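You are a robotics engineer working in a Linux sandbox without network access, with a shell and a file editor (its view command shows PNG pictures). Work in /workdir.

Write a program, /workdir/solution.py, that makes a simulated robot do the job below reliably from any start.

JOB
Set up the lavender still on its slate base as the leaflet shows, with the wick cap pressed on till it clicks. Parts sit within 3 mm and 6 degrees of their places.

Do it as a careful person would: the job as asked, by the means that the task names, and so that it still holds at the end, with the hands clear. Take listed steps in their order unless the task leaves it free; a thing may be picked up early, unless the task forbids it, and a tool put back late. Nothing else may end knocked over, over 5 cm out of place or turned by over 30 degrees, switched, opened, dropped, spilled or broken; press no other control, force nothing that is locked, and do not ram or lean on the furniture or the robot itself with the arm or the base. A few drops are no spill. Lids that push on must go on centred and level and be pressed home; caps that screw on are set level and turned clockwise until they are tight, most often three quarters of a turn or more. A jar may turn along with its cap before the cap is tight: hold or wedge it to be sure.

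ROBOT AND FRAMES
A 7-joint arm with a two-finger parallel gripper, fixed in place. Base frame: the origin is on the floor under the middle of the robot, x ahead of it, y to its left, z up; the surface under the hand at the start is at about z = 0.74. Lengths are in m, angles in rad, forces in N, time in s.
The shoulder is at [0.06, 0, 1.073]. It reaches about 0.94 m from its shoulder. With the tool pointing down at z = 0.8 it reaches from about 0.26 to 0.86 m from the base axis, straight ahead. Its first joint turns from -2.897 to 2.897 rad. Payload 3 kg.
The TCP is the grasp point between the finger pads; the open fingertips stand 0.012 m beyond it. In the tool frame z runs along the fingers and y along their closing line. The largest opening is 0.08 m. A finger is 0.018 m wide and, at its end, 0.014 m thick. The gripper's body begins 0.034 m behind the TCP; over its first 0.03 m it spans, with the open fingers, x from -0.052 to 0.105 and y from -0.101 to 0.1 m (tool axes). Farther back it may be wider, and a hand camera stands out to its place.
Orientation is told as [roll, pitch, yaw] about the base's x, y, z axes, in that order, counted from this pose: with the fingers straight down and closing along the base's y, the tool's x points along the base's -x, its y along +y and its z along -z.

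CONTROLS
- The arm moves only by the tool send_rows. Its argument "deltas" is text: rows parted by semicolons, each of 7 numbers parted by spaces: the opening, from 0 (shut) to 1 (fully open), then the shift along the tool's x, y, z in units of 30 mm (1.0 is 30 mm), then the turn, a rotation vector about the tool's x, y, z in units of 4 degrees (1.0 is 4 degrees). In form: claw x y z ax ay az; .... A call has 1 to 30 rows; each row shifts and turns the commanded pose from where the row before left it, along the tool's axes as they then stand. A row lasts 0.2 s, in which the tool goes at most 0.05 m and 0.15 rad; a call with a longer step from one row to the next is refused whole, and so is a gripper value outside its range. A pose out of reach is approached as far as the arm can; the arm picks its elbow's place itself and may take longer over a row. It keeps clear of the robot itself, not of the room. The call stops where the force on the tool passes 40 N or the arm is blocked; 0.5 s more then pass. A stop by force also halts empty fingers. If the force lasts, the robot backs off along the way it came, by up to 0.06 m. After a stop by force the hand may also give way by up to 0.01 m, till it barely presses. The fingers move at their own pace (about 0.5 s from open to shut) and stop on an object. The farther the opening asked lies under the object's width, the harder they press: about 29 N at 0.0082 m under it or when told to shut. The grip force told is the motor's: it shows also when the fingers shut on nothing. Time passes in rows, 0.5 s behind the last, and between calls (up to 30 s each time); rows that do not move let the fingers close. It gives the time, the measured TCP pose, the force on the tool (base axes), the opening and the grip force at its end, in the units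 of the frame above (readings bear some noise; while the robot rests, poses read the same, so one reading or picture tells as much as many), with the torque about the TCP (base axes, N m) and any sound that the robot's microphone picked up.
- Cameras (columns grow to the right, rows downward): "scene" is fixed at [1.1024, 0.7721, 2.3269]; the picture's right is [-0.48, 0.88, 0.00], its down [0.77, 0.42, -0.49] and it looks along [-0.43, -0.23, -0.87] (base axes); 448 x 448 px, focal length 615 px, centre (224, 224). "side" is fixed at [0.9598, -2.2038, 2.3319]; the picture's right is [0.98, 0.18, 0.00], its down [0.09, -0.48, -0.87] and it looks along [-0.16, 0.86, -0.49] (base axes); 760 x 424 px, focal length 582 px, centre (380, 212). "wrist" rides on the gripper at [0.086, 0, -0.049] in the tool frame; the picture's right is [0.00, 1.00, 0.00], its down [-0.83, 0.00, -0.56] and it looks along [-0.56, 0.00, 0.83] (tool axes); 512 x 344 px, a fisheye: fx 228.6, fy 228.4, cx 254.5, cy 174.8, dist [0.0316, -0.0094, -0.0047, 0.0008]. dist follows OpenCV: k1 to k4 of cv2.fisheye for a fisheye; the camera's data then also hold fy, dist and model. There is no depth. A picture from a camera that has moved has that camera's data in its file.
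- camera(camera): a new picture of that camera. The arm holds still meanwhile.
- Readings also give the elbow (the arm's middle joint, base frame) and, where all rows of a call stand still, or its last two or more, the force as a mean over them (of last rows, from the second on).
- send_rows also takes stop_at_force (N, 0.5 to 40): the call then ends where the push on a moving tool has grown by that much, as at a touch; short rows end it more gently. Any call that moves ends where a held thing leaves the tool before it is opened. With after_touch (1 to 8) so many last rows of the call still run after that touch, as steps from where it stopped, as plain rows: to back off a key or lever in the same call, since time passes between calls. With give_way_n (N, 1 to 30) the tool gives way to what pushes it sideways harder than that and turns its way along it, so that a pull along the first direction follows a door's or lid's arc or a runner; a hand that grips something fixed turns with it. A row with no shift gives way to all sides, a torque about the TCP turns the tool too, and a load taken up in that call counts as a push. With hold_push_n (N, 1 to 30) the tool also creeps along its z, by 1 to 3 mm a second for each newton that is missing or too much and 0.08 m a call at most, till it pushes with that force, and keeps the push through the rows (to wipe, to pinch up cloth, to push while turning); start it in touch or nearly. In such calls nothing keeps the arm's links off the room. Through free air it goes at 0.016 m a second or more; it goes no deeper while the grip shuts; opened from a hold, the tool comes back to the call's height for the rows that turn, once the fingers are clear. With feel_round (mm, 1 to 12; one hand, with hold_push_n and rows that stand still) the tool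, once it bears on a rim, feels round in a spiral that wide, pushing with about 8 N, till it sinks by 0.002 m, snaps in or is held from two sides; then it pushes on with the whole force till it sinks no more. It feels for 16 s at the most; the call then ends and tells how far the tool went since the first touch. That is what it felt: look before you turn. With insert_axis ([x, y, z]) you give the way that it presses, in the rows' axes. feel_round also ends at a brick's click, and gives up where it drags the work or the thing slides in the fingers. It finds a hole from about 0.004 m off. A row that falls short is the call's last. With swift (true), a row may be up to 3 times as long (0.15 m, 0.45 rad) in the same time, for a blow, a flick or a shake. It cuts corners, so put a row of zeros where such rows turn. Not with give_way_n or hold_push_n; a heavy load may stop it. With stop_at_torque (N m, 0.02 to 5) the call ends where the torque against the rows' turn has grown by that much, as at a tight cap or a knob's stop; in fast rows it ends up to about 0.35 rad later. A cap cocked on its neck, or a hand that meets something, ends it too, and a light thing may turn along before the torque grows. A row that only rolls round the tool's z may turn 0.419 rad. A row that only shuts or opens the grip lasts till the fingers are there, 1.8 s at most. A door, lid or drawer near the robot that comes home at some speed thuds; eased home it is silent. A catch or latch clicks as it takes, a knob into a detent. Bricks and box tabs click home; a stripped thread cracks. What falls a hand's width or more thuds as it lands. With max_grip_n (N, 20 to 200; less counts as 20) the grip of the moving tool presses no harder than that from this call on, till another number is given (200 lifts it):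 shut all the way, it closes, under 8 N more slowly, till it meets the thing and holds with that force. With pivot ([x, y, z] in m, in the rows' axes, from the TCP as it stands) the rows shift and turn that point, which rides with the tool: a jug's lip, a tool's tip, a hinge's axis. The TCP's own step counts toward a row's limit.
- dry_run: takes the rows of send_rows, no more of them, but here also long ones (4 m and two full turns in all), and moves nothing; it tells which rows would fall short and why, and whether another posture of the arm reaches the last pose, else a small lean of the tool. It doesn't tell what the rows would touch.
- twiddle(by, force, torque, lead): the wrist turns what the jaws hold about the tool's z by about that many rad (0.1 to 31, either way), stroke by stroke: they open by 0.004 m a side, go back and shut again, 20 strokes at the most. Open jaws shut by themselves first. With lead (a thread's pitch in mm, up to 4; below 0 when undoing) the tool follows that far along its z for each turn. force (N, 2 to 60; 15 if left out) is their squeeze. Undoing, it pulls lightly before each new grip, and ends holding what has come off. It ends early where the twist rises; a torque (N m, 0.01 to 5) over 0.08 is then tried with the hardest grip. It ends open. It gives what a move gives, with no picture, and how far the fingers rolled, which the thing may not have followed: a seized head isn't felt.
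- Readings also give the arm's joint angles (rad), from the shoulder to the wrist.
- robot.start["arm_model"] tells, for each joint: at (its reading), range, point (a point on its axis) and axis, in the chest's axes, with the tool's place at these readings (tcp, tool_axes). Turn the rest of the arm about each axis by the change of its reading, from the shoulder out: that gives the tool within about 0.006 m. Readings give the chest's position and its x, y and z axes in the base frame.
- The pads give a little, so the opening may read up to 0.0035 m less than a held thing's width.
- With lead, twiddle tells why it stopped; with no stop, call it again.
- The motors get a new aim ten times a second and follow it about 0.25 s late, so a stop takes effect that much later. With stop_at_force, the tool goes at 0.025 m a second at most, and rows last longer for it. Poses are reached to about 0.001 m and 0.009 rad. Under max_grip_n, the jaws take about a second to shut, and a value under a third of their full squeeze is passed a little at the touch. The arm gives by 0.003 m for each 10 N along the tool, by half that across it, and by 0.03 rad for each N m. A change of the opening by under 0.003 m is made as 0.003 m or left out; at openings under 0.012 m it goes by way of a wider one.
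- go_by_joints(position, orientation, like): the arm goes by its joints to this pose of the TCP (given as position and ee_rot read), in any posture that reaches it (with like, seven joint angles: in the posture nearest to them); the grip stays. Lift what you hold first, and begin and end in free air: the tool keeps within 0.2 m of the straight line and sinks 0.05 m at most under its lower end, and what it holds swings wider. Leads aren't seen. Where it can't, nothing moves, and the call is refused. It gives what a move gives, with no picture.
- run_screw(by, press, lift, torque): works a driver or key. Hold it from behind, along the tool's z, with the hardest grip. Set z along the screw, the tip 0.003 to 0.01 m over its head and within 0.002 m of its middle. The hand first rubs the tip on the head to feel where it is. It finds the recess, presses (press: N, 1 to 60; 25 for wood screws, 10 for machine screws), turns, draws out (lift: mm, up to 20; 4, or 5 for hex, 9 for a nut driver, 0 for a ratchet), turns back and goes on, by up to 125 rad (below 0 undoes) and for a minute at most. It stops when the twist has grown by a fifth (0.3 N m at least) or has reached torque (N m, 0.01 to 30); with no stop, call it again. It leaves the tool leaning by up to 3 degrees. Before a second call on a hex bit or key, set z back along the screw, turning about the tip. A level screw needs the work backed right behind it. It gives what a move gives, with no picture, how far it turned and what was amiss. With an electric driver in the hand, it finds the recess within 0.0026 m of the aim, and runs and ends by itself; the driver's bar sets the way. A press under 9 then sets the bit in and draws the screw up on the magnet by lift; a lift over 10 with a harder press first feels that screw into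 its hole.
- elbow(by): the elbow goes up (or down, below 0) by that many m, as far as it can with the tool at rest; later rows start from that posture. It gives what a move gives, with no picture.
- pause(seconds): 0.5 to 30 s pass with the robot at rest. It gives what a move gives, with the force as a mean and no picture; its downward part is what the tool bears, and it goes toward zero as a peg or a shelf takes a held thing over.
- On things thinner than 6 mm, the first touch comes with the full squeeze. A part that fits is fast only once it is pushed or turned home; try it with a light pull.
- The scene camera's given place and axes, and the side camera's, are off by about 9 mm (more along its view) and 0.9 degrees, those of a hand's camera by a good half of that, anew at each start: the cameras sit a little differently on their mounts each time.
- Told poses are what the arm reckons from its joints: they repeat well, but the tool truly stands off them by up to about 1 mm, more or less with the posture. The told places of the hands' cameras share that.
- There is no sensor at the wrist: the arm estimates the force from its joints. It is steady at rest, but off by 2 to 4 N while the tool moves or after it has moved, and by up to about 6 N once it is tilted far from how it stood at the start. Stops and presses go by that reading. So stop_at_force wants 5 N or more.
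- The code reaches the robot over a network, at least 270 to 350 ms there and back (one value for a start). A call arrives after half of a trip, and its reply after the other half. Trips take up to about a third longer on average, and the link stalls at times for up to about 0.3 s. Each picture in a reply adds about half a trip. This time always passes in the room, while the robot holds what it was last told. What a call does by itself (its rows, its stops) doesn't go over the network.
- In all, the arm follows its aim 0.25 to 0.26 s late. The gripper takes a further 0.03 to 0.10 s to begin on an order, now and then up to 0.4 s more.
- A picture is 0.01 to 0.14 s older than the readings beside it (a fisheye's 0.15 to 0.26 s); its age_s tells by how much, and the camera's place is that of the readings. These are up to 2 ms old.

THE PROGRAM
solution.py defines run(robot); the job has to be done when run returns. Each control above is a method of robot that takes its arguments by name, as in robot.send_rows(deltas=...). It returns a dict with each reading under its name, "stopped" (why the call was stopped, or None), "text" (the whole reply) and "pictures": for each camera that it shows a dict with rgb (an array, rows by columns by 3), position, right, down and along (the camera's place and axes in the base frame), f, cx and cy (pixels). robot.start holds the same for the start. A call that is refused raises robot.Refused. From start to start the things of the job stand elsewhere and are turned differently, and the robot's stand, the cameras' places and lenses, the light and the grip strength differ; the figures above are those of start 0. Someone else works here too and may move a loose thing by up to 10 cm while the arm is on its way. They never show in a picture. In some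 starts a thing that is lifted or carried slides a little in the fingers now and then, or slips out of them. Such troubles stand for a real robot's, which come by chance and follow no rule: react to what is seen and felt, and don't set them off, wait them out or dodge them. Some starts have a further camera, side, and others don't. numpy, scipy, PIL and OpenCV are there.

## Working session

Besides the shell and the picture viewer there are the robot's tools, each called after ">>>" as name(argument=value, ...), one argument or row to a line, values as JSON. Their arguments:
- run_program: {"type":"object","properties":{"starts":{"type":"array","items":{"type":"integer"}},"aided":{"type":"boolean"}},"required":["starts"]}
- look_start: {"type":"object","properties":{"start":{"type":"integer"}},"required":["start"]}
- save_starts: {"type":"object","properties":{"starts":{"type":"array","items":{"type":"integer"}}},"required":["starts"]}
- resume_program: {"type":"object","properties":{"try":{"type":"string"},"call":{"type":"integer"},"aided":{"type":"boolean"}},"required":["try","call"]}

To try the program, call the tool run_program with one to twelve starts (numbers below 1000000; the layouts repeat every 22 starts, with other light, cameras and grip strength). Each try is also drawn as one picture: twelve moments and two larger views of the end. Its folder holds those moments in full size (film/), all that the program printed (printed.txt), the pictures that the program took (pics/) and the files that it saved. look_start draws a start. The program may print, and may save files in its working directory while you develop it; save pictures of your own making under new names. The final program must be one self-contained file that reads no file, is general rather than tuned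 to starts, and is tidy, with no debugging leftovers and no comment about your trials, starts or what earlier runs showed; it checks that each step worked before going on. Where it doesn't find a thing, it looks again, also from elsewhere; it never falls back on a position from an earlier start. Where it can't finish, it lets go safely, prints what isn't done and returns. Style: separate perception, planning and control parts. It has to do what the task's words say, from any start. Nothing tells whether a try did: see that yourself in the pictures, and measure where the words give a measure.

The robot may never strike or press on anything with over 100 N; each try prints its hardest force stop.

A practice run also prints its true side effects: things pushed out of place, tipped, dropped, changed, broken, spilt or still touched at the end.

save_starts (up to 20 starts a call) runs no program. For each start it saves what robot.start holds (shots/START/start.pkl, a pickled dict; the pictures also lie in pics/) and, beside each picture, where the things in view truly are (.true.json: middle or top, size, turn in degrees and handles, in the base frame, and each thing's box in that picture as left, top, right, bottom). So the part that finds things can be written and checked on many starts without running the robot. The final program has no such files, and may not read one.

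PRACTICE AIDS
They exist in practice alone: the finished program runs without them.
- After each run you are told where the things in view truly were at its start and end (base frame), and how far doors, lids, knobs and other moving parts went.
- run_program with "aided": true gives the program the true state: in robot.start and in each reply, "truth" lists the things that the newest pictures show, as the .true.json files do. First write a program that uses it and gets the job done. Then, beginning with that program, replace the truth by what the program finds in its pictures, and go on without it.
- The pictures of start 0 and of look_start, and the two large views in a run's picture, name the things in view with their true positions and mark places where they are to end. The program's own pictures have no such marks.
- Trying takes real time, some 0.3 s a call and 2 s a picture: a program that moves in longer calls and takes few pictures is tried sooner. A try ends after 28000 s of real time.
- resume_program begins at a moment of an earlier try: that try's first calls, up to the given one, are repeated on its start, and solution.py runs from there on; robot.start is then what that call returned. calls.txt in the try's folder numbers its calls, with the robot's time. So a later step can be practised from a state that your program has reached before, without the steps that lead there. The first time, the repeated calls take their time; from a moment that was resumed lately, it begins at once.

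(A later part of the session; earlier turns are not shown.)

View /workdir/view/m.png

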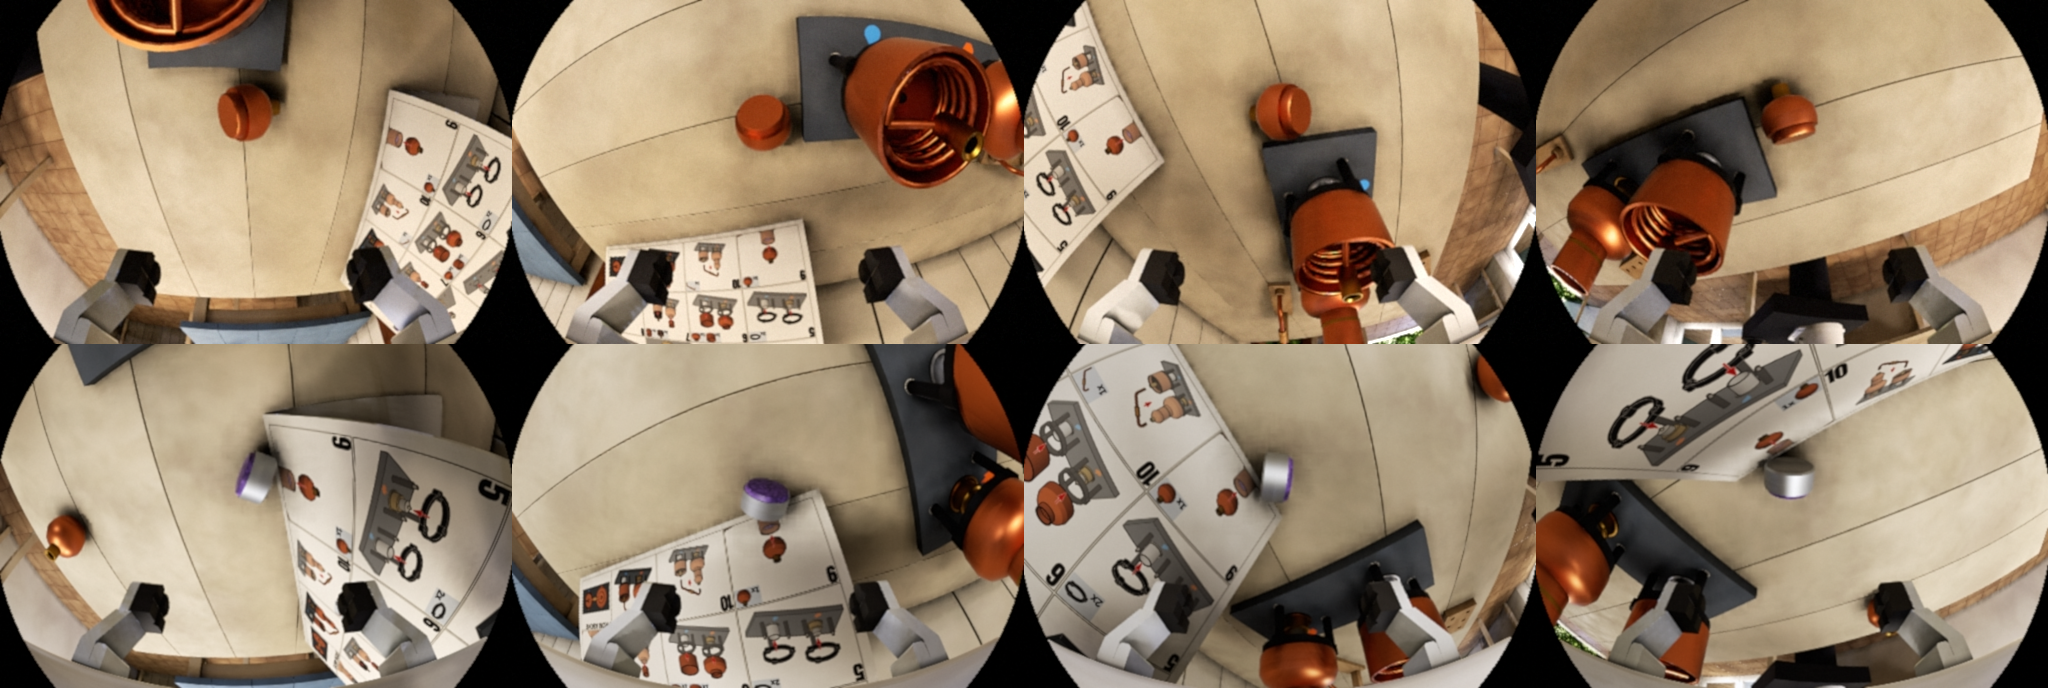

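```bash
cd /workdir/dev; echo == 50; grep -v "^   " ../runs/026_start50/log.txt | grep "\[cartridge\]\|\[column\]\|\[boiler\]" | grep -v "^look\|^shut" | cut -c1-200; grep "^cal" ../runs/026_start50/log.txt | tail -1; echo == 51; grep -v "^   " ../runs/026_start51/log.txt | grep "\[coil\]\|\[bucket\]\|\[pipe\]" | grep -v "^look\|^shut"| cut -c1-200; echo == 49;  grep -v "^   " ../runs/026_start49/log.txt | grep "\[coil\]\|\[bucket\]\|\[drop ring\]" | grep -v "^look\|^shut"| cut -c1-200 | head -24; grep -h "^   c" ../runs/026_start51/log.txt | grep -i "40 N\|force on the tool passed\|too high" | cut -c1-300
```

```text
== 50
load [boiler] held=[-0.2, 0.0, 74.2]/[0.1, -179.9, 0.2] kept=0.709 merit=0.709 slid=[0.4, 0.2, -0.4]/[-0.0, -0.2, -0.0] most=0.615
slate [boiler] slate=[468.8, 500.6, 740.5]/[0.0, 0.0, -47.8] was=[469.3, 500.4, 740.5]/[0.0, 0.0, -47.9] shown=0.9
sunk [boiler] proud=-0.000843 miss=[-0.4, 0.6, -0.0]
slate [boiler] slate=[469.1, 500.4, 740.5]/[0.0, 0.0, -47.9] was=[469.3, 500.4, 740.5]/[0.0, 0.0, -47.9] shown=0.962
measure [boiler] off=[-0.5, -0.5, 0.0]/[-0.0, 0.0, 108.0] shown=0.798 misfit=0.223
load [column] held=[-0.8, 0.0, 40.6]/[0.4, -180.0, 0.4] kept=0.77 merit=0.77 slid=[0.3, 0.3, -0.6]/[0.1, -0.4, 0.0] most=0.843
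slate [column] slate=[468.7, 500.3, 740.5]/[0.0, 0.0, -47.9] was=[469.3, 500.4, 740.5]/[0.0, 0.0, -47.9] shown=0.981
sunk [column] proud=-0.159 miss=[0.3, 0.3, -0.2]
slate [column] slate=[468.7, 500.4, 740.5]/[0.0, 0.0, -47.9] was=[469.3, 500.4, 740.5]/[0.0, 0.0, -47.9] shown=0.979
measure [column] off=[-0.2, -0.1, 0.0]/[0.0, 0.0, 108.0] shown=0.787 misfit=0.0711
load [cartridge] held=[-4.1, 0.0, 24.9]/[-0.4, 171.6, -0.5] kept=0.662 merit=0.662 slid=[-0.0, 0.2, -0.3]/[-0.1, -0.1, -0.1] most=0.323
slate [cartridge] slate=[468.9, 500.6, 740.5]/[0.0, 0.0, -47.9] was=[469.3, 500.4, 740.5]/[0.0, 0.0, -47.9] shown=0.984
slate [cartridge] slate=[469.0, 500.6, 740.5]/[0.0, 0.0, -47.9] was=[469.3, 500.4, 740.5]/[0.0, 0.0, -47.9] shown=0.973
measure [cartridge] off=[1.3, -1.3, -0.0]/[-0.0, -0.0, 108.0] shown=0.72 misfit=0.597
cal [None] spread=0.12 mount=[83.8, -0.1, -44.3]/[-26.5, -27.0, 86.9] slate=[469.3, 500.4, 740.5]/[0.0, 0.0, -47.9]
== 51
load [bucket] held=[0.3, 48.9, 60.0]/[127.3, -127.2, -0.5] kept=0.802 merit=0.802 slid=[0.5, -0.1, -0.8]/[0.2, 0.0, 0.2] most=0.792
slate [bucket] slate=[432.5, 409.2, 740.3]/[0.0, 0.0, -47.6] was=[432.5, 409.5, 740.3]/[0.0, 0.0, -47.7] shown=0.968
sunk [bucket] proud=0.254 miss=[-0.7, -0.3, 0.3]
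slate [bucket] slate=[432.7, 409.1, 740.3]/[0.0, 0.0, -47.6] was=[432.5, 409.5, 740.3]/[0.0, 0.0, -47.7] shown=0.972
measure [bucket] off=[-0.1, -0.4, 0.1]/[-0.0, 0.1, 35.8] shown=0.889 misfit=0.145
load [coil] held=[0.2, 0.0, 77.0]/[180.0, -0.1, 0.3] kept=0.724 merit=0.724 slid=[-0.3, 0.3, -0.2]/[-0.1, 0.1, 0.4] most=0.668
slate [coil] slate=[432.9, 409.7, 740.3]/[0.0, 0.0, -47.7] was=[432.5, 409.5, 740.3]/[0.0, 0.0, -47.7] shown=0.946
sunk [coil] proud=-0.0184 miss=[0.9, 1.1, -0.0]
slate [coil] slate=[432.5, 409.9, 740.3]/[0.0, 0.0, -47.7] was=[432.5, 409.5, 740.3]/[0.0, 0.0, -47.7] shown=0.967
measure [coil] off=[1.0, 1.0, -0.0]/[0.0, 0.0, -0.5] shown=0.521 misfit=0.47
load [pipe] held=[5.5, -0.0, 84.2]/[179.9, 0.2, 0.2] kept=0.731 merit=0.731 slid=[0.2, 0.4, -0.5]/[0.2, 0.1, -0.0] most=0.61
slate [pipe] slate=[432.9, 409.9, 740.3]/[0.0, 0.0, -47.7] was=[432.5, 409.5, 740.3]/[0.0, 0.0, -47.7] shown=0.946
sunk [pipe] proud=0.0546 miss=[-0.1, -0.1, 0.1]
slate [pipe] slate=[432.9, 409.9, 740.3]/[0.0, 0.0, -47.7] was=[432.5, 409.5, 740.3]/[0.0, 0.0, -47.7] shown=0.912
measure [pipe] off=[0.5, 0.3, 0.0]/[0.0, -0.0, 0.2] shown=0.88 misfit=0.187
slate2 [pipe] slate=[432.4, 409.4, 740.3]/[0.0, 0.0, -47.6] was=[432.5, 409.5, 740.3]/[0.0, 0.0, -47.7] most=0.0768
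inspect [pipe] name=pipe seated_shown=0.864 free_shown=0.872 off=0.384 part=[0.6, 0.9, 0.3]/[0.0, 0.1, 0.1]
== 49
load [drop ring] held=[-2.7, -47.2, 16.5]/[58.8, 162.1, 3.8] kept=0.706 merit=0.706 slid=[0.4, 0.1, -0.5]/[0.0, -0.1, 0.2] most=0.713
slate [drop ring] slate=[526.8, 531.7, 740.6]/[0.0, 0.0, -51.0] was=[527.2, 532.2, 740.6]/[0.0, 0.0, -50.9] shown=0.948
sunk [drop ring] proud=-0.171 miss=[0.7, 0.1, -0.2]
slate [drop ring] slate=[526.8, 531.6, 740.6]/[0.0, 0.0, -51.0] was=[527.2, 532.2, 740.6]/[0.0, 0.0, -50.9] shown=0.959
measure [drop ring] off=[0.6, 0.0, 0.1]/[-0.1, 0.1, -119.2] shown=0.822 misfit=0.191
load [bucket] held=[-0.2, 48.9, 59.8]/[-127.1, 127.4, 0.3] kept=0.811 merit=0.811 slid=[1.0, -0.1, 0.5]/[0.0, -0.4, 0.0] most=1.11
slate [bucket] slate=[526.5, 531.1, 740.6]/[0.0, 0.0, -51.0] was=[527.2, 532.2, 740.6]/[0.0, 0.0, -50.9] shown=0.972
sunk [bucket] proud=1.27 miss=[0.5, 0.2, 1.3]
slate [bucket] slate=[526.6, 531.5, 740.6]/[0.0, 0.0, -51.0] was=[527.2, 532.2, 740.6]/[0.0, 0.0, -50.9] shown=0.982
measure [bucket] off=[0.8, -1.0, 0.0]/[0.0, -0.0, -0.0] shown=0.881 misfit=0.425
load [coil] held=[-0.4, 0.0, 77.0]/[-155.7, 89.9, -0.8] kept=0.702 merit=0.702 slid=[-0.4, 0.5, -0.4]/[0.1, 0.2, -0.4] most=0.794
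slate [coil] slate=[526.9, 531.8, 740.6]/[0.0, 0.0, -51.0] was=[527.2, 532.2, 740.6]/[0.0, 0.0, -50.9] shown=0.962
sunk [coil] proud=0.114 miss=[0.4, 0.3, 0.1]
slate [coil] slate=[527.1, 531.9, 740.6]/[0.0, 0.0, -51.0] was=[527.2, 532.2, 740.6]/[0.0, 0.0, -50.9] shown=0.967
measure [coil] off=[1.1, -2.3, -0.0]/[-0.0, -0.0, 2.2] shown=0.502 misfit=0.84
trouble [coil] what=the coil may sit badly tool=[572.0, 475.2, 963.7]/[-102.2, 148.1, -0.5]
slate2 [coil] slate=[526.8, 531.8, 740.6]/[0.0, 0.0, -51.0] was=[527.2, 532.2, 740.6]/[0.0, 0.0, -50.9] most=0.461
inspect [coil] name=coil seated_shown=0.525 free_shown=0.571 off=0.709 part=[0.9, -2.0, -0.1]/[-0.1, 0.0, 2.4]
inspect [coil] name=column seated_shown=0.756 free_shown=0.766 off=0.419 part=[-1.1, -0.6, -0.0]/[0.0, 0.0, 108.2]
load [coil] held=[-0.3, 0.0, 76.6]/[155.5, -90.5, 0.0] kept=0.461 merit=0.643 slid=[-3.2, 0.3, -0.4]/[0.0, 0.2, 2.1] most=4.69
slate [coil] slate=[527.2, 531.7, 740.6]/[0.0, 0.0, -51.0] was=[527.2, 532.2, 740.6]/[0.0, 0.0, -50.9] shown=0.939
sunk [coil] proud=0.281 miss=[1.2, 0.0, 0.3]
slate [coil] slate=[526.8, 531.7, 740.6]/[0.0, 0.0, -51.0] was=[527.2, 532.2, 740.6]/[0.0, 0.0, -50.9] shown=0.957
measure [coil] off=[1.9, -0.5, 0.0]/[0.0, 0.0, 0.5] shown=0.586 misfit=0.662
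   c198 t424.9 n4  p[0.1859, 0.5023, 0.8049] F[2.1, -0.4, 2.5] w0.0134 g40.3 mean force: [1.75, -0.8, 3.41] | stops so far: 1, the hardest at 40 N | stopped in row 3: the force on the tool passed its limit at 40 N (the readings are from after the stop); the commanded pose is now the measured one
   c200 t428.2 n9  p[0.1854, 0.502, 0.8646] F[0.9, 0.4, -2.3] w0.0134 g40.0 mean force: [0.87, 0.19, -2.15] | stops so far: 1, the hardest at 40 N
   c201 t433.3 n21  p[0.5163, 0.3887, 0.8431] F[1.7, -0.3, 0.7] w0.0132 g39.7 mean force: [1.7, -0.18, 0.55] | stops so far: 1, the hardest at 40 N
   c203 t435.6 n1 {'stop_at_force': 8} p[0.5164, 0.3879, 0.8302] F[0.4, 0.0, 1.0] w0.0132 g39.9 stops so far: 1, the hardest at 40 N
   c204 t436.8 n1 {'stop_at_force': 8} p[0.5161, 0.3884, 0.8216] F[1.9, -0.4, 1.4] w0.0132 g40.7 stops so far: 1, the hardest at 40 N
   c205 t437.9 n1 {'stop_at_force': 8} p[0.5161, 0.3884, 0.8169] F[1.1, -0.8, 0.4] w0.0132 g40.7 stops so far: 1, the hardest at 40 N
   c206 t440.2 n8 {'stop_at_force': 6} p[0.5167, 0.3889, 0.8029] F[0.9, -0.6, 2.8] w0.0132 g40.3 stops so far: 1, the hardest at 40 N | stopped in row 7: the force on the tool changed by as much as was asked; the commanded pose now lies on the row's line, as far along as the tool got
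   c207 t441.9 n3  p[0.5166, 0.3889, 0.8028] F[0.9, -0.6, 2.3] w0.0284 g0.1 mean force: [0.84, -0.55, 2.24] | stops so far: 1, the hardest at 40 N
   c208 t444.5 n9  p[0.5163, 0.3887, 0.8626] F[1.1, -0.7, -1.4] w0.0284 g0.1 mean force: [1.02, -0.61, -1.2] | stops so far: 1, the hardest at 40 N
   c210 t446.7 n1  p[0.5164, 0.3887, 0.8626] F[1.1, -0.6, -1.4] w0.0284 g0.0 mean force: [1.14, -0.55, -1.44] | stops so far: 1, the hardest at 40 N
   c211 t448.2 n0 {'posture': [1.004, 0.471, -0.305, 2.023, 0.225, 0.684, 0.333]} p[0.5166, 0.3888, 0.8624] F[1.6, -1.0, -1.1] w0.0284 g0.1 stops so far: 1, the hardest at 40 N
   c212 t449.8 n0 {'posture': [0.696, 0.449, 0.009, 2.03, 0.002, 0.67, 0.482]} p[0.5162, 0.3887, 0.8625] F[0.9, -0.1, -1.3] w0.0284 g0.1 stops so far: 1, the hardest at 40 N
   c213 t456.6 n29  p[0.1278, 0.5104, 0.8644] F[2.6, 0.2, 0.1] w0.0284 g0.0 mean force: [2.59, 0.14, 0.36] | stops so far: 1, the hardest at 40 N
   c215 t458.9 n1 {'stop_at_force': 8} p[0.1255, 0.5115, 0.8441] F[1.6, 0.5, 2.1] w0.0284 g0.1 stops so far: 1, the hardest at 40 N
   c216 t460.6 n1 {'stop_at_force': 8} p[0.1263, 0.5123, 0.8257] F[0.9, 0.1, 1.0] w0.0284 g0.0 stops so far: 1, the hardest at 40 N
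   c217 t462.1 n1 {'stop_at_force': 8} p[0.1259, 0.5119, 0.8129] F[1.0, 0.0, 1.1] w0.0284 g0.1 stops so far: 1, the hardest at 40 N
   c218 t463.3 n1 {'stop_at_force': 8} p[0.1262, 0.5108, 0.8047] F[1.3, 0.7, 0.7] w0.0284 g0.0 stops so far: 1, the hardest at 40 N
   c219 t465.0 n4  p[0.1261, 0.5107, 0.8049] F[1.2, 0.4, 0.9] w0.0132 g40.5 mean force: [1.21, 0.58, 0.86] | stops so far: 1, the hardest at 40 N
   c221 t468.3 n9  p[0.126, 0.5111, 0.8638] F[0.8, 0.0, -0.9] w0.0132 g40.3 mean force: [0.95, -0.07, -0.92] | stops so far: 1, the hardest at 40 N
   c222 t473.1 n19  p[0.4365, 0.371, 0.8446] F[0.6, 0.8, 1.9] w0.0132 g39.9 mean force: [0.58, 0.43, 1.66] | stops so far: 1, the hardest at 40 N
   c224 t475.4 n1 {'stop_at_force': 8} p[0.4364, 0.3708, 0.8297] F[0.5, -0.6, 1.6] w0.0132 g40.0 stops so far: 1, the hardest at 40 N
   c225 t476.6 n1 {'stop_at_force': 8} p[0.4353, 0.3705, 0.8211] F[1.5, -1.2, 1.4] w0.0132 g39.7 stops so far: 1, the hardest at 40 N
   c226 t477.7 n1 {'stop_at_force': 8} p[0.4353, 0.3704, 0.8166] F[2.3, -0.5, 1.3] w0.0132 g39.2 stops so far: 1, the hardest at 40 N
   c227 t480.0 n8 {'stop_at_force': 6} p[0.4351, 0.3701, 0.8026] F[1.2, -0.2, 2.9] w0.0132 g39.4 stops so far: 1, the hardest at 40 N | stopped in row 7: the force on the tool changed by as much as was asked; the commanded pose now lies on the row's line, as far along as the tool got
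   c228 t481.8 n3  p[0.4352, 0.3702, 0.8026] F[1.4, -0.1, 1.8] w0.028 g0.1 mean force: [1.44, -0.07, 1.84] | stops so far: 1, the hardest at 40 N
   c229 t484.5 n9  p[0.4361, 0.3697, 0.8632] F[1.3, -0.3, -1.3] w0.028 g0.1 mean force: [1.25, -0.32, -1.2] | stops so far: 1, the hardest at 40 N
   c231 t486.4 n1  p[0.4361, 0.3697, 0.8631] F[1.4, -0.3, -1.3] w0.028 g0.1 mean force: [1.36, -0.2, -1.2] | stops so far: 1, the hardest at 40 N
   c232 t487.8 n0 {'posture': [0.534, 0.291, 0.232, 2.304, -0.099, 0.555, -1.463]} p[0.4364, 0.3695, 0.8632] F[1.4, -0.5, -0.1] w0.028 g0.1 stops so far: 1, the hardest at 40 N
   c233 t489.2 n0 {'posture': [0.702, 0.283, 0.07, 2.306, -0.012, 0.552, -1.524]} p[0.4363, 0.3693, 0.863] F[1.8, -0.2, -0.6] w0.028 g0.0 stops so far: 1, the hardest at 40 N
   c234 t493.6 n17  p[0.1482, 0.4775, 0.8641] F[2.4, -1.0, 0.1] w0.028 g0.0 mean force: [2.38, -0.98, 0.13] | stops so far: 1, the hardest at 40 N
   c236 t495.9 n1 {'stop_at_force': 8} p[0.148, 0.4774, 0.8433] F[1.9, -0.4, 1.1] w0.028 g0.0 stops so far: 1, the hardest at 40 N
   c237 t497.5 n1 {'stop_at_force': 8} p[0.1481, 0.4787, 0.827] F[1.5, -0.2, 1.4] w0.028 g0.0 stops so far: 1, the hardest at 40 N
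   c238 t499.0 n1 {'stop_at_force': 8} p[0.1471, 0.4777, 0.8118] F[2.2, -0.2, 2.1] w0.028 g0.1 stops so far: 1, the hardest at 40 N
   c239 t500.2 n1 {'stop_at_force': 8} p[0.1481, 0.4778, 0.8049] F[1.7, 0.1, 2.2] w0.028 g0.1 stops so far: 1, the hardest at 40 N
   c240 t502.4 n4  p[0.1482, 0.4779, 0.8051] F[1.7, 0.4, 1.8] w0.0132 g40.6 mean force: [1.61, 0.16, 1.89] | stops so far: 1, the hardest at 40 N
   c242 t505.7 n9  p[0.148, 0.4781, 0.865] F[2.7, -0.2, -1.5] w0.0132 g40.4 mean force: [2.62, -0.25, -1.36] | stops so far: 1, the hardest at 40 N
   c243 t510.2 n18  p[0.4916, 0.308, 0.8456] F[-0.1, -0.9, 1.2] w0.0132 g40.1 mean force: [0.1, -0.76, 1.07] | stops so far: 1, the hardest at 40 N
   c245 t512.6 n1 {'stop_at_force': 8} p[0.4908, 0.3085, 0.8303] F[0.5, -0.1, -0.1] w0.0132 g40.1 stops so far: 1, the hardest at 40 N
   c246 t513.8 n1 {'stop_at_force': 8} p[0.4914, 0.3087, 0.8224] F[0.4, 0.3, 0.5] w0.0132 g40.1 stops so far: 1, the hardest at 40 N
   c247 t514.9 n1 {'stop_at_force': 8} p[0.4916, 0.3087, 0.8162] F[0.5, 0.7, 0.0] w0.0132 g39.6 stops so far: 1, the hardest at 40 N
   c248 t517.3 n8 {'stop_at_force': 6} p[0.4918, 0.309, 0.8028] F[0.7, -0.8, 2.5] w0.0132 g39.8 stops so far: 1, the hardest at 40 N | stopped in row 8: the force on the tool changed by as much as was asked; the commanded pose now lies on the row's line, as far along as the tool got
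   c249 t519.1 n3  p[0.4918, 0.309, 0.8028] F[1.1, -0.5, 1.4] w0.0282 g0.0 mean force: [0.99, -0.54, 1.48] | stops so far: 1, the hardest at 40 N
   c250 t521.8 n9  p[0.4914, 0.3086, 0.8631] F[2.2, 0.1, -0.3] w0.0282 g0.2 mean force: [1.95, -0.08, -0.36] | stops so far: 1, the hardest at 40 N
   c252 t524.0 n1  p[0.4914, 0.3086, 0.863] F[2.2, 0.1, -0.3] w0.0212 g0.1 mean force: [2.2, 0.08, -0.29] | stops so far: 1, the hardest at 40 N
   c253 t529.4 n22  p[0.2778, 0.612, 0.8162] F[1.7, 0.4, 2.8] w0.0212 g0.1 mean force: [1.66, 0.44, 2.72] | stops so far: 1, the hardest at 40 N
   c255 t532.1 n1 {'stop_at_force': 8} p[0.2765, 0.6117, 0.7963] F[1.7, 0.1, 2.9] w0.0212 g0.0 stops so far: 1, the hardest at 40 N
   c256 t533.7 n1 {'stop_at_force': 8} p[0.276, 0.612, 0.7773] F[1.4, 0.4, 2.3] w0.0212 g0.0 stops so far: 1, the hardest at 40 N
   c257 t535.1 n1 {'stop_at_force': 8} p[0.2764, 0.6126, 0.7645] F[1.0, 0.1, 2.6] w0.0212 g0.1 stops so far: 1, the hardest at 40 N
   c258 t536.4 n1 {'stop_at_force': 8} p[0.276, 0.6124, 0.7552] F[1.4, -0.6, 2.3] w0.0212 g0.0 stops so far: 1, the hardest at 40 N
   c259 t538.4 n4  p[0.276, 0.6122, 0.7553] F[1.0, -0.9, 2.2] w0.007 g40.2 mean force: [1.18, -0.68, 2.33] | stops so far: 1, the hardest at 40 N
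   c261 t541.7 n9  p[0.2758, 0.612, 0.8153] F[2.0, 0.1, -2.5] w0.007 g40.0 mean force: [2.0, -0.09, -2.78] | stops so far: 1, the hardest at 40 N
   c262 t545.8 n15  p[0.4284, 0.4484, 0.8642] F[1.3, 0.5, -2.1] w0.007 g40.3 mean force: [1.09, 0.59, -1.95] | stops so far: 1, the hardest at 40 N
   c264 t549.0 n1 {'stop_at_force': 8} p[0.4287, 0.4487, 0.8503] F[1.9, -0.2, -1.0] w0.007 g40.3 stops so far: 1, the hardest at 40 N
   c265 t550.2 n1 {'stop_at_force': 8} p[0.4286, 0.4486, 0.8422] F[1.3, -0.3, -0.4] w0.007 g40.4 stops so far: 1, the hardest at 40 N
   c266 t551.3 n1 {'stop_at_force': 8} p[0.4289, 0.4488, 0.8374] F[1.5, -0.1, -0.2] w0.007 g39.6 stops so far: 1, the hardest at 40 N
   c267 t553.7 n8 {'stop_at_force': 6} p[0.4287, 0.4491, 0.8235] F[0.5, -1.7, 0.6] w0.007 g40.3 stops so far: 1, the hardest at 40 N | stopped in row 7: the force on the tool changed by as much as was asked; the commanded pose now lies on the row's line, as far along as the tool got
   c268 t555.4 n3  p[0.4282, 0.4489, 0.8234] F[0.9, -0.8, 0.7] w0.0208 g0.2 mean force: [0.72, -1.02, 0.88] | stops so far: 1, the hardest at 40 N
   c269 t558.0 n9  p[0.4281, 0.4487, 0.8832] F[1.5, -0.2, 0.2] w0.0208 g0.1 mean force: [1.44, -0.3, 0.13] | stops so far: 1, the hardest at 40 N
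   c271 t560.0 n1  p[0.428, 0.4487, 0.8831] F[1.6, -0.1, 0.2] w0.0208 g0.0 mean force: [1.56, -0.16, 0.15] | stops so far: 1, the hardest at 40 N
   c272 t565.3 n22  p[0.0776, 0.7086, 0.8165] F[2.2, 0.1, 2.4] w0.0208 g0.1 mean force: [2.06, 0.21, 2.34] | stops so far: 1, the hardest at 40 N
   c274 t567.9 n1 {'stop_at_force': 8} p[0.0771, 0.7089, 0.7958] F[1.8, -0.2, 2.2] w0.0208 g0.1 stops so far: 1, the hardest at 40 N
< truncated lines 121-156 >
...s so far: 1, the hardest at 40 N
   c320 t653.3 n9  p[0.616, 0.0745, 0.8597] F[1.7, -0.3, -4.2] w0.004 g40.3 mean force: [1.72, -0.2, -4.07] | stops so far: 1, the hardest at 40 N
   c321 t657.3 n15  p[0.53, 0.3469, 0.9128] F[0.7, -0.8, -1.6] w0.004 g39.8 mean force: [0.97, -0.72, -1.43] | stops so far: 1, the hardest at 40 N
   c323 t660.1 n1 {'stop_at_force': 8} p[0.5295, 0.3456, 0.8987] F[1.6, -0.4, -0.4] w0.004 g40.1 stops so far: 1, the hardest at 40 N
   c324 t661.4 n1 {'stop_at_force': 8} p[0.5296, 0.3458, 0.8907] F[1.9, 0.0, -0.3] w0.004 g40.3 stops so far: 1, the hardest at 40 N
   c325 t662.6 n1 {'stop_at_force': 8} p[0.5289, 0.3459, 0.8843] F[1.5, -0.2, -0.3] w0.004 g40.1 stops so far: 1, the hardest at 40 N
   c326 t664.8 n7 {'stop_at_force': 6} p[0.5287, 0.3457, 0.8745] F[0.9, -1.2, 0.0] w0.004 g39.9 stops so far: 1, the hardest at 40 N | stopped in row 6: the force on the tool changed by as much as was asked; the commanded pose now lies on the row's line, as far along as the tool got
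   c327 t666.5 n3  p[0.5288, 0.3458, 0.8746] F[1.0, -1.1, 1.6] w0.018 g0.1 mean force: [0.9, -1.11, 1.13] | stops so far: 1, the hardest at 40 N
   c328 t669.2 n9  p[0.5293, 0.3455, 0.9346] F[1.8, -0.6, -1.1] w0.018 g0.0 mean force: [1.65, -0.76, -0.89] | stops so far: 1, the hardest at 40 N
   c330 t671.7 n1  p[0.5293, 0.3455, 0.9345] F[1.8, -0.6, -1.0] w0.0702 g0.2 mean force: [1.79, -0.6, -1.04] | stops so far: 1, the hardest at 40 N
   c331 t676.0 n17  p[0.4886, 0.1723, 0.8408] F[0.4, -0.1, 2.3] w0.0702 g0.0 mean force: [0.54, -0.01, 2.21] | stops so far: 1, the hardest at 40 N
   c333 t678.3 n1 {'stop_at_force': 8} p[0.4889, 0.1722, 0.8195] F[1.2, 0.1, 2.8] w0.0702 g0.0 stops so far: 1, the hardest at 40 N
   c334 t679.8 n1 {'stop_at_force': 8} p[0.4886, 0.1733, 0.8027] F[1.6, 0.2, 1.9] w0.0702 g0.0 stops so far: 1, the hardest at 40 N
   c335 t681.4 n1 {'stop_at_force': 8} p[0.4897, 0.1729, 0.7884] F[0.5, 0.2, 2.5] w0.0702 g0.0 stops so far: 1, the hardest at 40 N
   c336 t682.6 n1 {'stop_at_force': 8} p[0.4883, 0.1724, 0.7803] F[1.4, 0.0, 3.2] w0.0702 g0.0 stops so far: 1, the hardest at 40 N
   c337 t684.6 n4  p[0.4884, 0.1722, 0.7804] F[1.3, 0.1, 3.3] w0.056 g40.3 mean force: [1.35, 0.12, 3.29] | stops so far: 1, the hardest at 40 N
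   c339 t687.9 n9  p[0.4885, 0.1727, 0.8401] F[1.3, 0.4, -1.1] w0.056 g40.0 mean force: [1.36, 0.39, -1.19] | stops so far: 1, the hardest at 40 N
   c340 t692.7 n19  p[0.3843, 0.4627, 0.9577] F[1.7, -1.2, 1.1] w0.056 g39.5 mean force: [1.71, -1.13, 1.06] | stops so far: 1, the hardest at 40 N
   c342 t695.0 n1 {'stop_at_force': 8} p[0.3834, 0.4628, 0.9444] F[1.8, 0.0, 2.2] w0.056 g39.9 stops so far: 1, the hardest at 40 N
   c343 t696.2 n1 {'stop_at_force': 8} p[0.3822, 0.4629, 0.9362] F[1.5, 1.4, 1.2] w0.056 g39.7 stops so far: 1, the hardest at 40 N
   c344 t697.3 n1 {'stop_at_force': 8} p[0.3828, 0.4616, 0.9308] F[0.7, 0.8, 0.3] w0.056 g39.9 stops so far: 1, the hardest at 40 N
   c345 t699.4 n7 {'stop_at_force': 6} p[0.3829, 0.4622, 0.9193] F[1.2, 0.0, 2.3] w0.056 g40.4 stops so far: 1, the hardest at 40 N | stopped in row 6: the force on the tool changed by as much as was asked; the commanded pose now lies on the row's line, as far along as the tool got
   c346 t701.1 n3  p[0.383, 0.4621, 0.9193] F[1.5, 0.1, 2.0] w0.07 g0.1 mean force: [1.5, 0.11, 2.02] | stops so far: 1, the hardest at 40 N
   c347 t703.7 n9  p[0.3833, 0.4623, 0.9789] F[0.5, 0.7, -0.5] w0.07 g0.1 mean force: [0.4, 0.61, -0.73] | stops so far: 1, the hardest at 40 N
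   c349 t706.1 n1  p[0.3832, 0.4623, 0.9789] F[0.5, 0.7, -0.5] w0.0328 g0.1 mean force: [0.47, 0.69, -0.5] | stops so far: 1, the hardest at 40 N
   c350 t712.4 n27  p[0.8103, 0.2157, 0.8778] F[0.5, 1.8, 0.3] w0.0328 g0.0 mean force: [0.66, 1.68, 0.33] | stops so far: 1, the hardest at 40 N
   c352 t718.0 n1 {'stop_at_force': 8} p[0.8127, 0.2172, 0.8577] F[0.6, 0.5, 1.7] w0.0328 g0.2 stops so far: 1, the hardest at 40 N
   c353 t719.6 n1 {'stop_at_force': 8} p[0.8118, 0.2179, 0.8389] F[1.2, 0.1, 2.8] w0.0328 g0.0 stops so far: 1, the hardest at 40 N
   c354 t721.0 n1 {'stop_at_force': 8} p[0.8115, 0.2171, 0.8244] F[1.1, 0.4, 2.6] w0.0328 g0.1 stops so far: 1, the hardest at 40 N
   c355 t722.3 n1 {'stop_at_force': 8} p[0.8126, 0.2172, 0.8177] F[1.4, 0.4, 1.8] w0.0328 g0.1 stops so far: 1, the hardest at 40 N
   c356 t724.0 n4  p[0.8125, 0.2172, 0.8173] F[1.5, 0.3, 1.8] w0.019 g40.2 mean force: [1.48, 0.43, 1.78] | stops so far: 1, the hardest at 40 N
   c358 t727.3 n9  p[0.8124, 0.2171, 0.8776] F[1.2, 0.3, -0.6] w0.019 g40.4 mean force: [1.24, 0.12, -0.88] | stops so far: 1, the hardest at 40 N
   c359 t734.3 n41  p[0.5504, 0.3446, 0.9913] F[2.3, 0.4, -1.1] w0.019 g40.1 stops so far: 1, the hardest at 40 N
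   c360 t737.5 n41  p[0.4802, 0.356, 0.991] F[2.7, -1.1, -0.5] w0.019 g39.7 mean force: [2.65, -0.97, -0.5] | stops so far: 1, the hardest at 40 N
   c362 t741.8 n1 {'stop_at_force': 8} p[0.4812, 0.3559, 0.9772] F[2.0, -0.7, 0.8] w0.019 g39.3 stops so far: 1, the hardest at 40 N
   c363 t743.1 n1 {'stop_at_force': 8} p[0.4816, 0.3565, 0.9694] F[2.8, 0.7, 0.9] w0.019 g40.1 stops so far: 1, the hardest at 40 N
   c364 t744.2 n1 {'stop_at_force': 8} p[0.4817, 0.3569, 0.964] F[2.7, -0.2, 0.4] w0.019 g40.4 stops so far: 1, the hardest at 40 N
   c365 t749.6 n23 {'stop_at_force': 6} p[0.4822, 0.3574, 0.9033] F[0.0, -0.1, 2.1] w0.019 g40.1 stops so far: 1, the hardest at 40 N | stopped in row 23: the force on the tool changed by as much as was asked; the commanded pose now lies on the row's line, as far along as the tool got
   c366 t751.3 n3  p[0.4812, 0.3566, 0.9037] F[0.6, 0.7, 0.6] w0.033 g0.1 mean force: [0.71, 0.59, 1.04] | stops so far: 1, the hardest at 40 N
   c367 t753.9 n9  p[0.4809, 0.3564, 0.963] F[0.9, -0.9, -0.3] w0.033 g0.0 mean force: [0.77, -0.95, -0.33] | stops so far: 1, the hardest at 40 N
   c369 t756.9 n1  p[0.4808, 0.3564, 0.9629] F[0.9, -0.8, -0.4] w0.058 g0.1 mean force: [0.84, -0.86, -0.36] | stops so far: 1, the hardest at 40 N
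   c370 t761.2 n17  p[0.418, 0.2487, 0.8271] F[1.9, -0.1, 2.4] w0.058 g0.0 mean force: [1.94, 0.03, 2.35] | stops so far: 1, the hardest at 40 N
   c372 t763.6 n1 {'stop_at_force': 8} p[0.4172, 0.2487, 0.8066] F[1.8, -0.4, 1.2] w0.058 g0.0 stops so far: 1, the hardest at 40 N
   c373 t765.1 n1 {'stop_at_force': 8} p[0.4173, 0.249, 0.7885] F[0.3, 0.2, 0.3] w0.058 g0.0 stops so far: 1, the hardest at 40 N
   c374 t766.6 n1 {'stop_at_force': 8} p[0.4176, 0.2486, 0.7749] F[1.4, 0.3, 1.4] w0.058 g0.1 stops so far: 1, the hardest at 40 N
   c375 t767.8 n1 {'stop_at_force': 8} p[0.4169, 0.2487, 0.7658] F[1.2, 0.1, 1.2] w0.058 g0.1 stops so far: 1, the hardest at 40 N
   c376 t770.0 n4  p[0.417, 0.2485, 0.7659] F[1.1, 0.2, 1.2] w0.0426 g39.7 mean force: [1.15, 0.12, 1.18] | stops so far: 1, the hardest at 40 N
   c378 t773.2 n9  p[0.4172, 0.2481, 0.8259] F[1.5, -1.1, -0.6] w0.0426 g39.6 mean force: [1.43, -0.82, -0.84] | stops so far: 1, the hardest at 40 N
   c379 t777.6 n17  p[0.383, 0.4626, 0.988] F[1.9, -1.8, 1.1] w0.0426 g39.8 mean force: [1.91, -1.7, 1.21] | stops so far: 1, the hardest at 40 N
   c381 t780.1 n1 {'stop_at_force': 8} p[0.3847, 0.4627, 0.9721] F[1.9, -0.2, 2.8] w0.0426 g40.0 stops so far: 1, the hardest at 40 N
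   c382 t781.3 n1 {'stop_at_force': 8} p[0.3835, 0.4628, 0.9641] F[1.8, 0.3, 2.5] w0.0426 g40.5 stops so far: 1, the hardest at 40 N
   c383 t782.4 n1 {'stop_at_force': 8} p[0.3834, 0.4625, 0.9586] F[1.6, 0.1, 3.0] w0.0426 g40.3 stops so far: 1, the hardest at 40 N
   c384 t783.5 n1 {'stop_at_force': 8} p[0.3836, 0.4638, 0.9537] F[1.6, -0.2, 1.9] w0.0426 g40.8 stops so far: 1, the hardest at 40 N
   c385 t784.6 n1 {'stop_at_force': 8} p[0.3843, 0.4624, 0.9472] F[1.9, -0.3, 2.5] w0.0426 g40.0 stops so far: 1, the hardest at 40 N
   c386 t786.3 n3  p[0.3844, 0.4624, 0.9474] F[1.8, -0.3, 2.7] w0.0576 g0.0 mean force: [1.85, -0.4, 2.61] | stops so far: 1, the hardest at 40 N
   c387 t789.0 n9  p[0.3843, 0.462, 1.0074] F[1.1, 0.4, 0.0] w0.0576 g0.1 mean force: [0.97, 0.33, 0.01] | stops so far: 1, the hardest at 40 N
   c389 t791.9 n1  p[0.3843, 0.4621, 1.0074] F[1.0, 0.5, 0.1] w0.0 g29.4 mean force: [0.99, 0.54, 0.06] | stops so far: 1, the hardest at 40 N
   c390 t797.0 n21  p[0.3815, 0.4602, 0.96] F[1.0, 0.4, 2.8] w0.0 g28.9 mean force: [0.91, 0.48, 2.86] | stops so far: 1, the hardest at 40 N
   c391 t798.5 n1 {'stop_at_force': 8} p[0.3816, 0.4601, 0.9455] F[1.3, 0.7, 3.1] w0.0 g29.0 stops so far: 1, the hardest at 40 N
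   c392 t799.7 n1 {'stop_at_force': 8} p[0.3816, 0.4602, 0.9384] F[0.9, 0.3, 3.9] w0.0 g29.6 stops so far: 1, the hardest at 40 N
   c393 t800.8 n1 {'stop_at_force': 8} p[0.3817, 0.4602, 0.9327] F[1.8, -0.5, 4.0] w0.0 g29.4 stops so far: 1, the hardest at 40 N
   c394 t802.1 n3 {'stop_at_force': 6} p[0.3811, 0.4602, 0.9311] F[1.8, -0.6, 2.6] w0.0 g29.4 stops so far: 1, the hardest at 40 N | stopped in row 2: the force on the tool changed by as much as was asked; the commanded pose now lies on the row's line, as far along as the tool got
   c395 t803.9 n4 {'hold_push_n': 4} p[0.3834, 0.463, 0.9312] F[1.3, -1.3, 3.9] w0.0 g29.2 stops so far: 1, the hardest at 40 N
   c396 t806.5 n9  p[0.383, 0.4633, 0.9904] F[2.5, 0.4, -0.1] w0.0 g28.9 mean force: [2.36, 0.37, 0.12] | stops so far: 1, the hardest at 40 N
   c397 t808.0 n1  p[0.383, 0.4633, 0.9903] F[2.5, 0.4, 0.0] w0.0798 g0.0 mean force: [2.49, 0.47, 0.03] | stops so far: 1, the hardest at 40 N
   c399 t810.5 n1  p[0.383, 0.4633, 0.9903] F[2.6, 0.4, 0.0] w0.0332 g0.0 mean force: [2.51, 0.44, 0.01] | stops so far: 1, the hardest at 40 N
   c400 t815.3 n19  p[0.6164, 0.45, 0.8609] F[1.5, 0.7, 2.8] w0.0332 g0.0 mean force: [1.48, 0.7, 2.73] | stops so far: 1, the hardest at 40 N
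   c402 t817.6 n1 {'stop_at_force': 8} p[0.6141, 0.4513, 0.8403] F[1.0, -0.3, 1.8] w0.0332 g0.1 stops so far: 1, the hardest at 40 N
   c403 t819.1 n1 {'stop_at_force': 8} p[0.6153, 0.4507, 0.8224] F[1.2, -0.2, 2.0] w0.0332 g0.0 stops so far: 1, the hardest at 40 N
   c404 t820.6 n1 {'stop_at_force': 8} p[0.6148, 0.4511, 0.8084] F[1.3, 0.0, 2.6] w0.0332 g0.1 stops so far: 1, the hardest at 40 N
   c405 t821.9 n1 {'stop_at_force': 8} p[0.6149, 0.4507, 0.8002] F[0.8, 0.4, 2.6] w0.0332 g0.0 stops so far: 1, the hardest at 40 N
   c406 t823.9 n4  p[0.6148, 0.4507, 0.8003] F[0.2, 0.1, 1.1] w0.0182 g40.0 mean force: [0.6, 0.21, 1.53] | stops so far: 1, the hardest at 40 N
   c408 t827.2 n9  p[0.6151, 0.4512, 0.8599] F[1.2, 0.1, -1.7] w0.0182 g40.0 mean force: [1.25, -0.11, -1.73] | stops so far: 1, the hardest at 40 N
   c409 t831.5 n17  p[0.3825, 0.4625, 1.0203] F[2.7, -0.2, 0.2] w0.0182 g40.1 mean force: [2.75, -0.19, 0.12] | stops so far: 1, the hardest at 40 N
   c411 t834.0 n1 {'stop_at_force': 8} p[0.3839, 0.4627, 1.0077] F[1.5, -0.1, 0.5] w0.0182 g39.7 stops so far: 1, the hardest at 40 N
   c412 t835.2 n1 {'stop_at_force': 8} p[0.3838, 0.4631, 0.9987] F[0.8, 0.2, 2.8] w0.0182 g39.6 stops so far: 1, the hardest at 40 N
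   c413 t836.2 n1 {'stop_at_force': 8} p[0.3839, 0.4633, 0.9946] F[1.4, 0.1, 2.4] w0.0182 g40.1 stops so far: 1, the hardest at 40 N
   c414 t838.5 n7 {'stop_at_force': 6} p[0.3844, 0.4637, 0.9822] F[1.7, 0.1, 2.4] w0.018 g40.1 stops so far: 1, the hardest at 40 N | stopped in row 7: the force on the tool changed by as much as was asked; the commanded pose now lies on the row's line, as far along as the tool got
   c415 t840.1 n3  p[0.3843, 0.4625, 0.9821] F[1.3, 0.4, 1.6] w0.0332 g0.0 mean force: [1.46, 0.56, 1.7] | stops so far: 1, the hardest at 40 N
   c416 t842.9 n9  p[0.384, 0.4625, 1.0423] F[2.2, 0.5, 1.1] w0.0332 g0.0 mean force: [2.1, 0.4, 0.76] | stops so far: 1, the hardest at 40 N
   c418 t844.9 n1  p[0.384, 0.4625, 1.0422] F[2.1, 0.5, 0.9] w0.0332 g0.1 mean force: [2.14, 0.45, 1.0] | stops so far: 1, the hardest at 40 N
   c419 t850.1 n21  p[0.3401, 0.7384, 0.8964] F[1.4, -0.6, 1.2] w0.0332 g0.1 mean force: [1.59, -0.55, 1.14] | stops so far: 1, the hardest at 40 N
   c421 t852.4 n1 {'stop_at_force': 8} p[0.3389, 0.7384, 0.8772] F[2.4, -0.3, 1.9] w0.0332 g0.0 stops so far: 1, the hardest at 40 N
   c422 t854.1 n1 {'stop_at_force': 8} p[0.3389, 0.7386, 0.8591] F[1.7, -0.9, 2.1] w0.0332 g0.0 stops so far: 1, the hardest at 40 N
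   c423 t855.6 n1 {'stop_at_force': 8} p[0.3387, 0.7389, 0.8442] F[1.2, -0.3, 2.1] w0.0332 g0.1 stops so far: 1, the hardest at 40 N
   c424 t856.9 n1 {'stop_at_force': 8} p[0.338, 0.7383, 0.8368] F[1.8, 0.4, 2.4] w0.0332 g0.1 stops so far: 1, the hardest at 40 N
   c425 t858.9 n4  p[0.3381, 0.7382, 0.8369] F[1.9, 0.5, 2.2] w0.017 g40.4 mean force: [2.0, 0.61, 2.08] | stops so far: 1, the hardest at 40 N
   c427 t862.2 n9  p[0.3386, 0.7381, 0.8968] F[1.6, 0.8, -0.4] w0.0172 g39.9 mean force: [1.67, 0.91, -0.54] | stops so far: 1, the hardest at 40 N
   c428 t867.2 n20  p[0.428, 0.413, 1.026] F[2.3, 1.3, 1.4] w0.0172 g40.0 mean force: [2.38, 1.36, 1.29] | stops so far: 1, the hardest at 40 N
   c430 t870.4 n1 {'stop_at_force': 8} p[0.4291, 0.4135, 1.0121] F[2.3, 0.7, 2.2] w0.0172 g39.8 stops so far: 1, the hardest at 40 N
   c431 t871.6 n1 {'stop_at_force': 8} p[0.43, 0.4147, 1.0042] F[1.6, 0.0, 1.1] w0.0172 g40.0 stops so far: 1, the hardest at 40 N
   c432 t872.7 n1 {'stop_at_force': 8} p[0.4289, 0.4138, 0.9997] F[1.5, -1.0, 1.8] w0.0172 g39.6 stops so far: 1, the hardest at 40 N
   c433 t875.2 n9 {'stop_at_force': 6} p[0.4294, 0.4139, 0.9826] F[1.2, 0.1, 3.4] w0.0172 g39.9 stops so far: 1, the hardest at 40 N | stopped in row 8: the force on the tool changed by as much as was asked; the commanded pose now lies on the row's line, as far along as the tool got
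   c434 t876.9 n3  p[0.4296, 0.4139, 0.9826] F[1.5, 0.0, 2.3] w0.0322 g0.1 mean force: [1.48, 0.0, 2.39] | stops so far: 1, the hardest at 40 N
   c435 t879.6 n9  p[0.4287, 0.4137, 1.0428] F[2.6, -0.4, -0.4] w0.0322 g0.1 mean force: [2.6, -0.52, -0.49] | stops so far: 1, the hardest at 40 N
   c437 t881.8 n1  p[0.4287, 0.4137, 1.0427] F[2.6, -0.4, -0.5] w0.08 g0.1 mean force: [2.59, -0.34, -0.44] | stops so far: 1, the hardest at 40 N
   c438 t888.7 n34  p[0.4324, 0.4099, 1.0511] F[1.4, -0.3, 0.0] w0.08 g0.1 stops so far: 1, the hardest at 40 N
   c439 t890.5 n34  p[0.4325, 0.4098, 1.0509] F[1.4, -0.1, 0.6] w0.08 g0.0 mean force: [1.34, -0.27, 0.51] | stops so far: 1, the hardest at 40 N
   c441 t896.0 n20  p[0.4195, 0.3945, 1.0529] F[1.0, 0.9, 1.0] w0.08 g0.0 mean force: [0.92, 0.9, 0.9] | stops so far: 1, the hardest at 40 N
   c443 t901.7 n21  p[0.4317, 0.4094, 1.0514] F[2.3, 0.0, 0.0] w0.08 g0.0 mean force: [2.25, -0.11, 0.09] | stops so far: 1, the hardest at 40 N
   c445 t907.4 n21  p[0.4319, 0.4097, 1.0515] F[0.6, -0.8, 0.5] w0.08 g0.0 mean force: [0.7, -0.77, 0.5] | stops so far: 1, the hardest at 40 N
   c447 t912.5 n12  p[0.4321, 0.4094, 1.1516] F[0.3, -0.5, 0.0] w0.08 g0.0 mean force: [0.27, -0.43, -0.14] | stops so far: 1, the hardest at 40 N
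```

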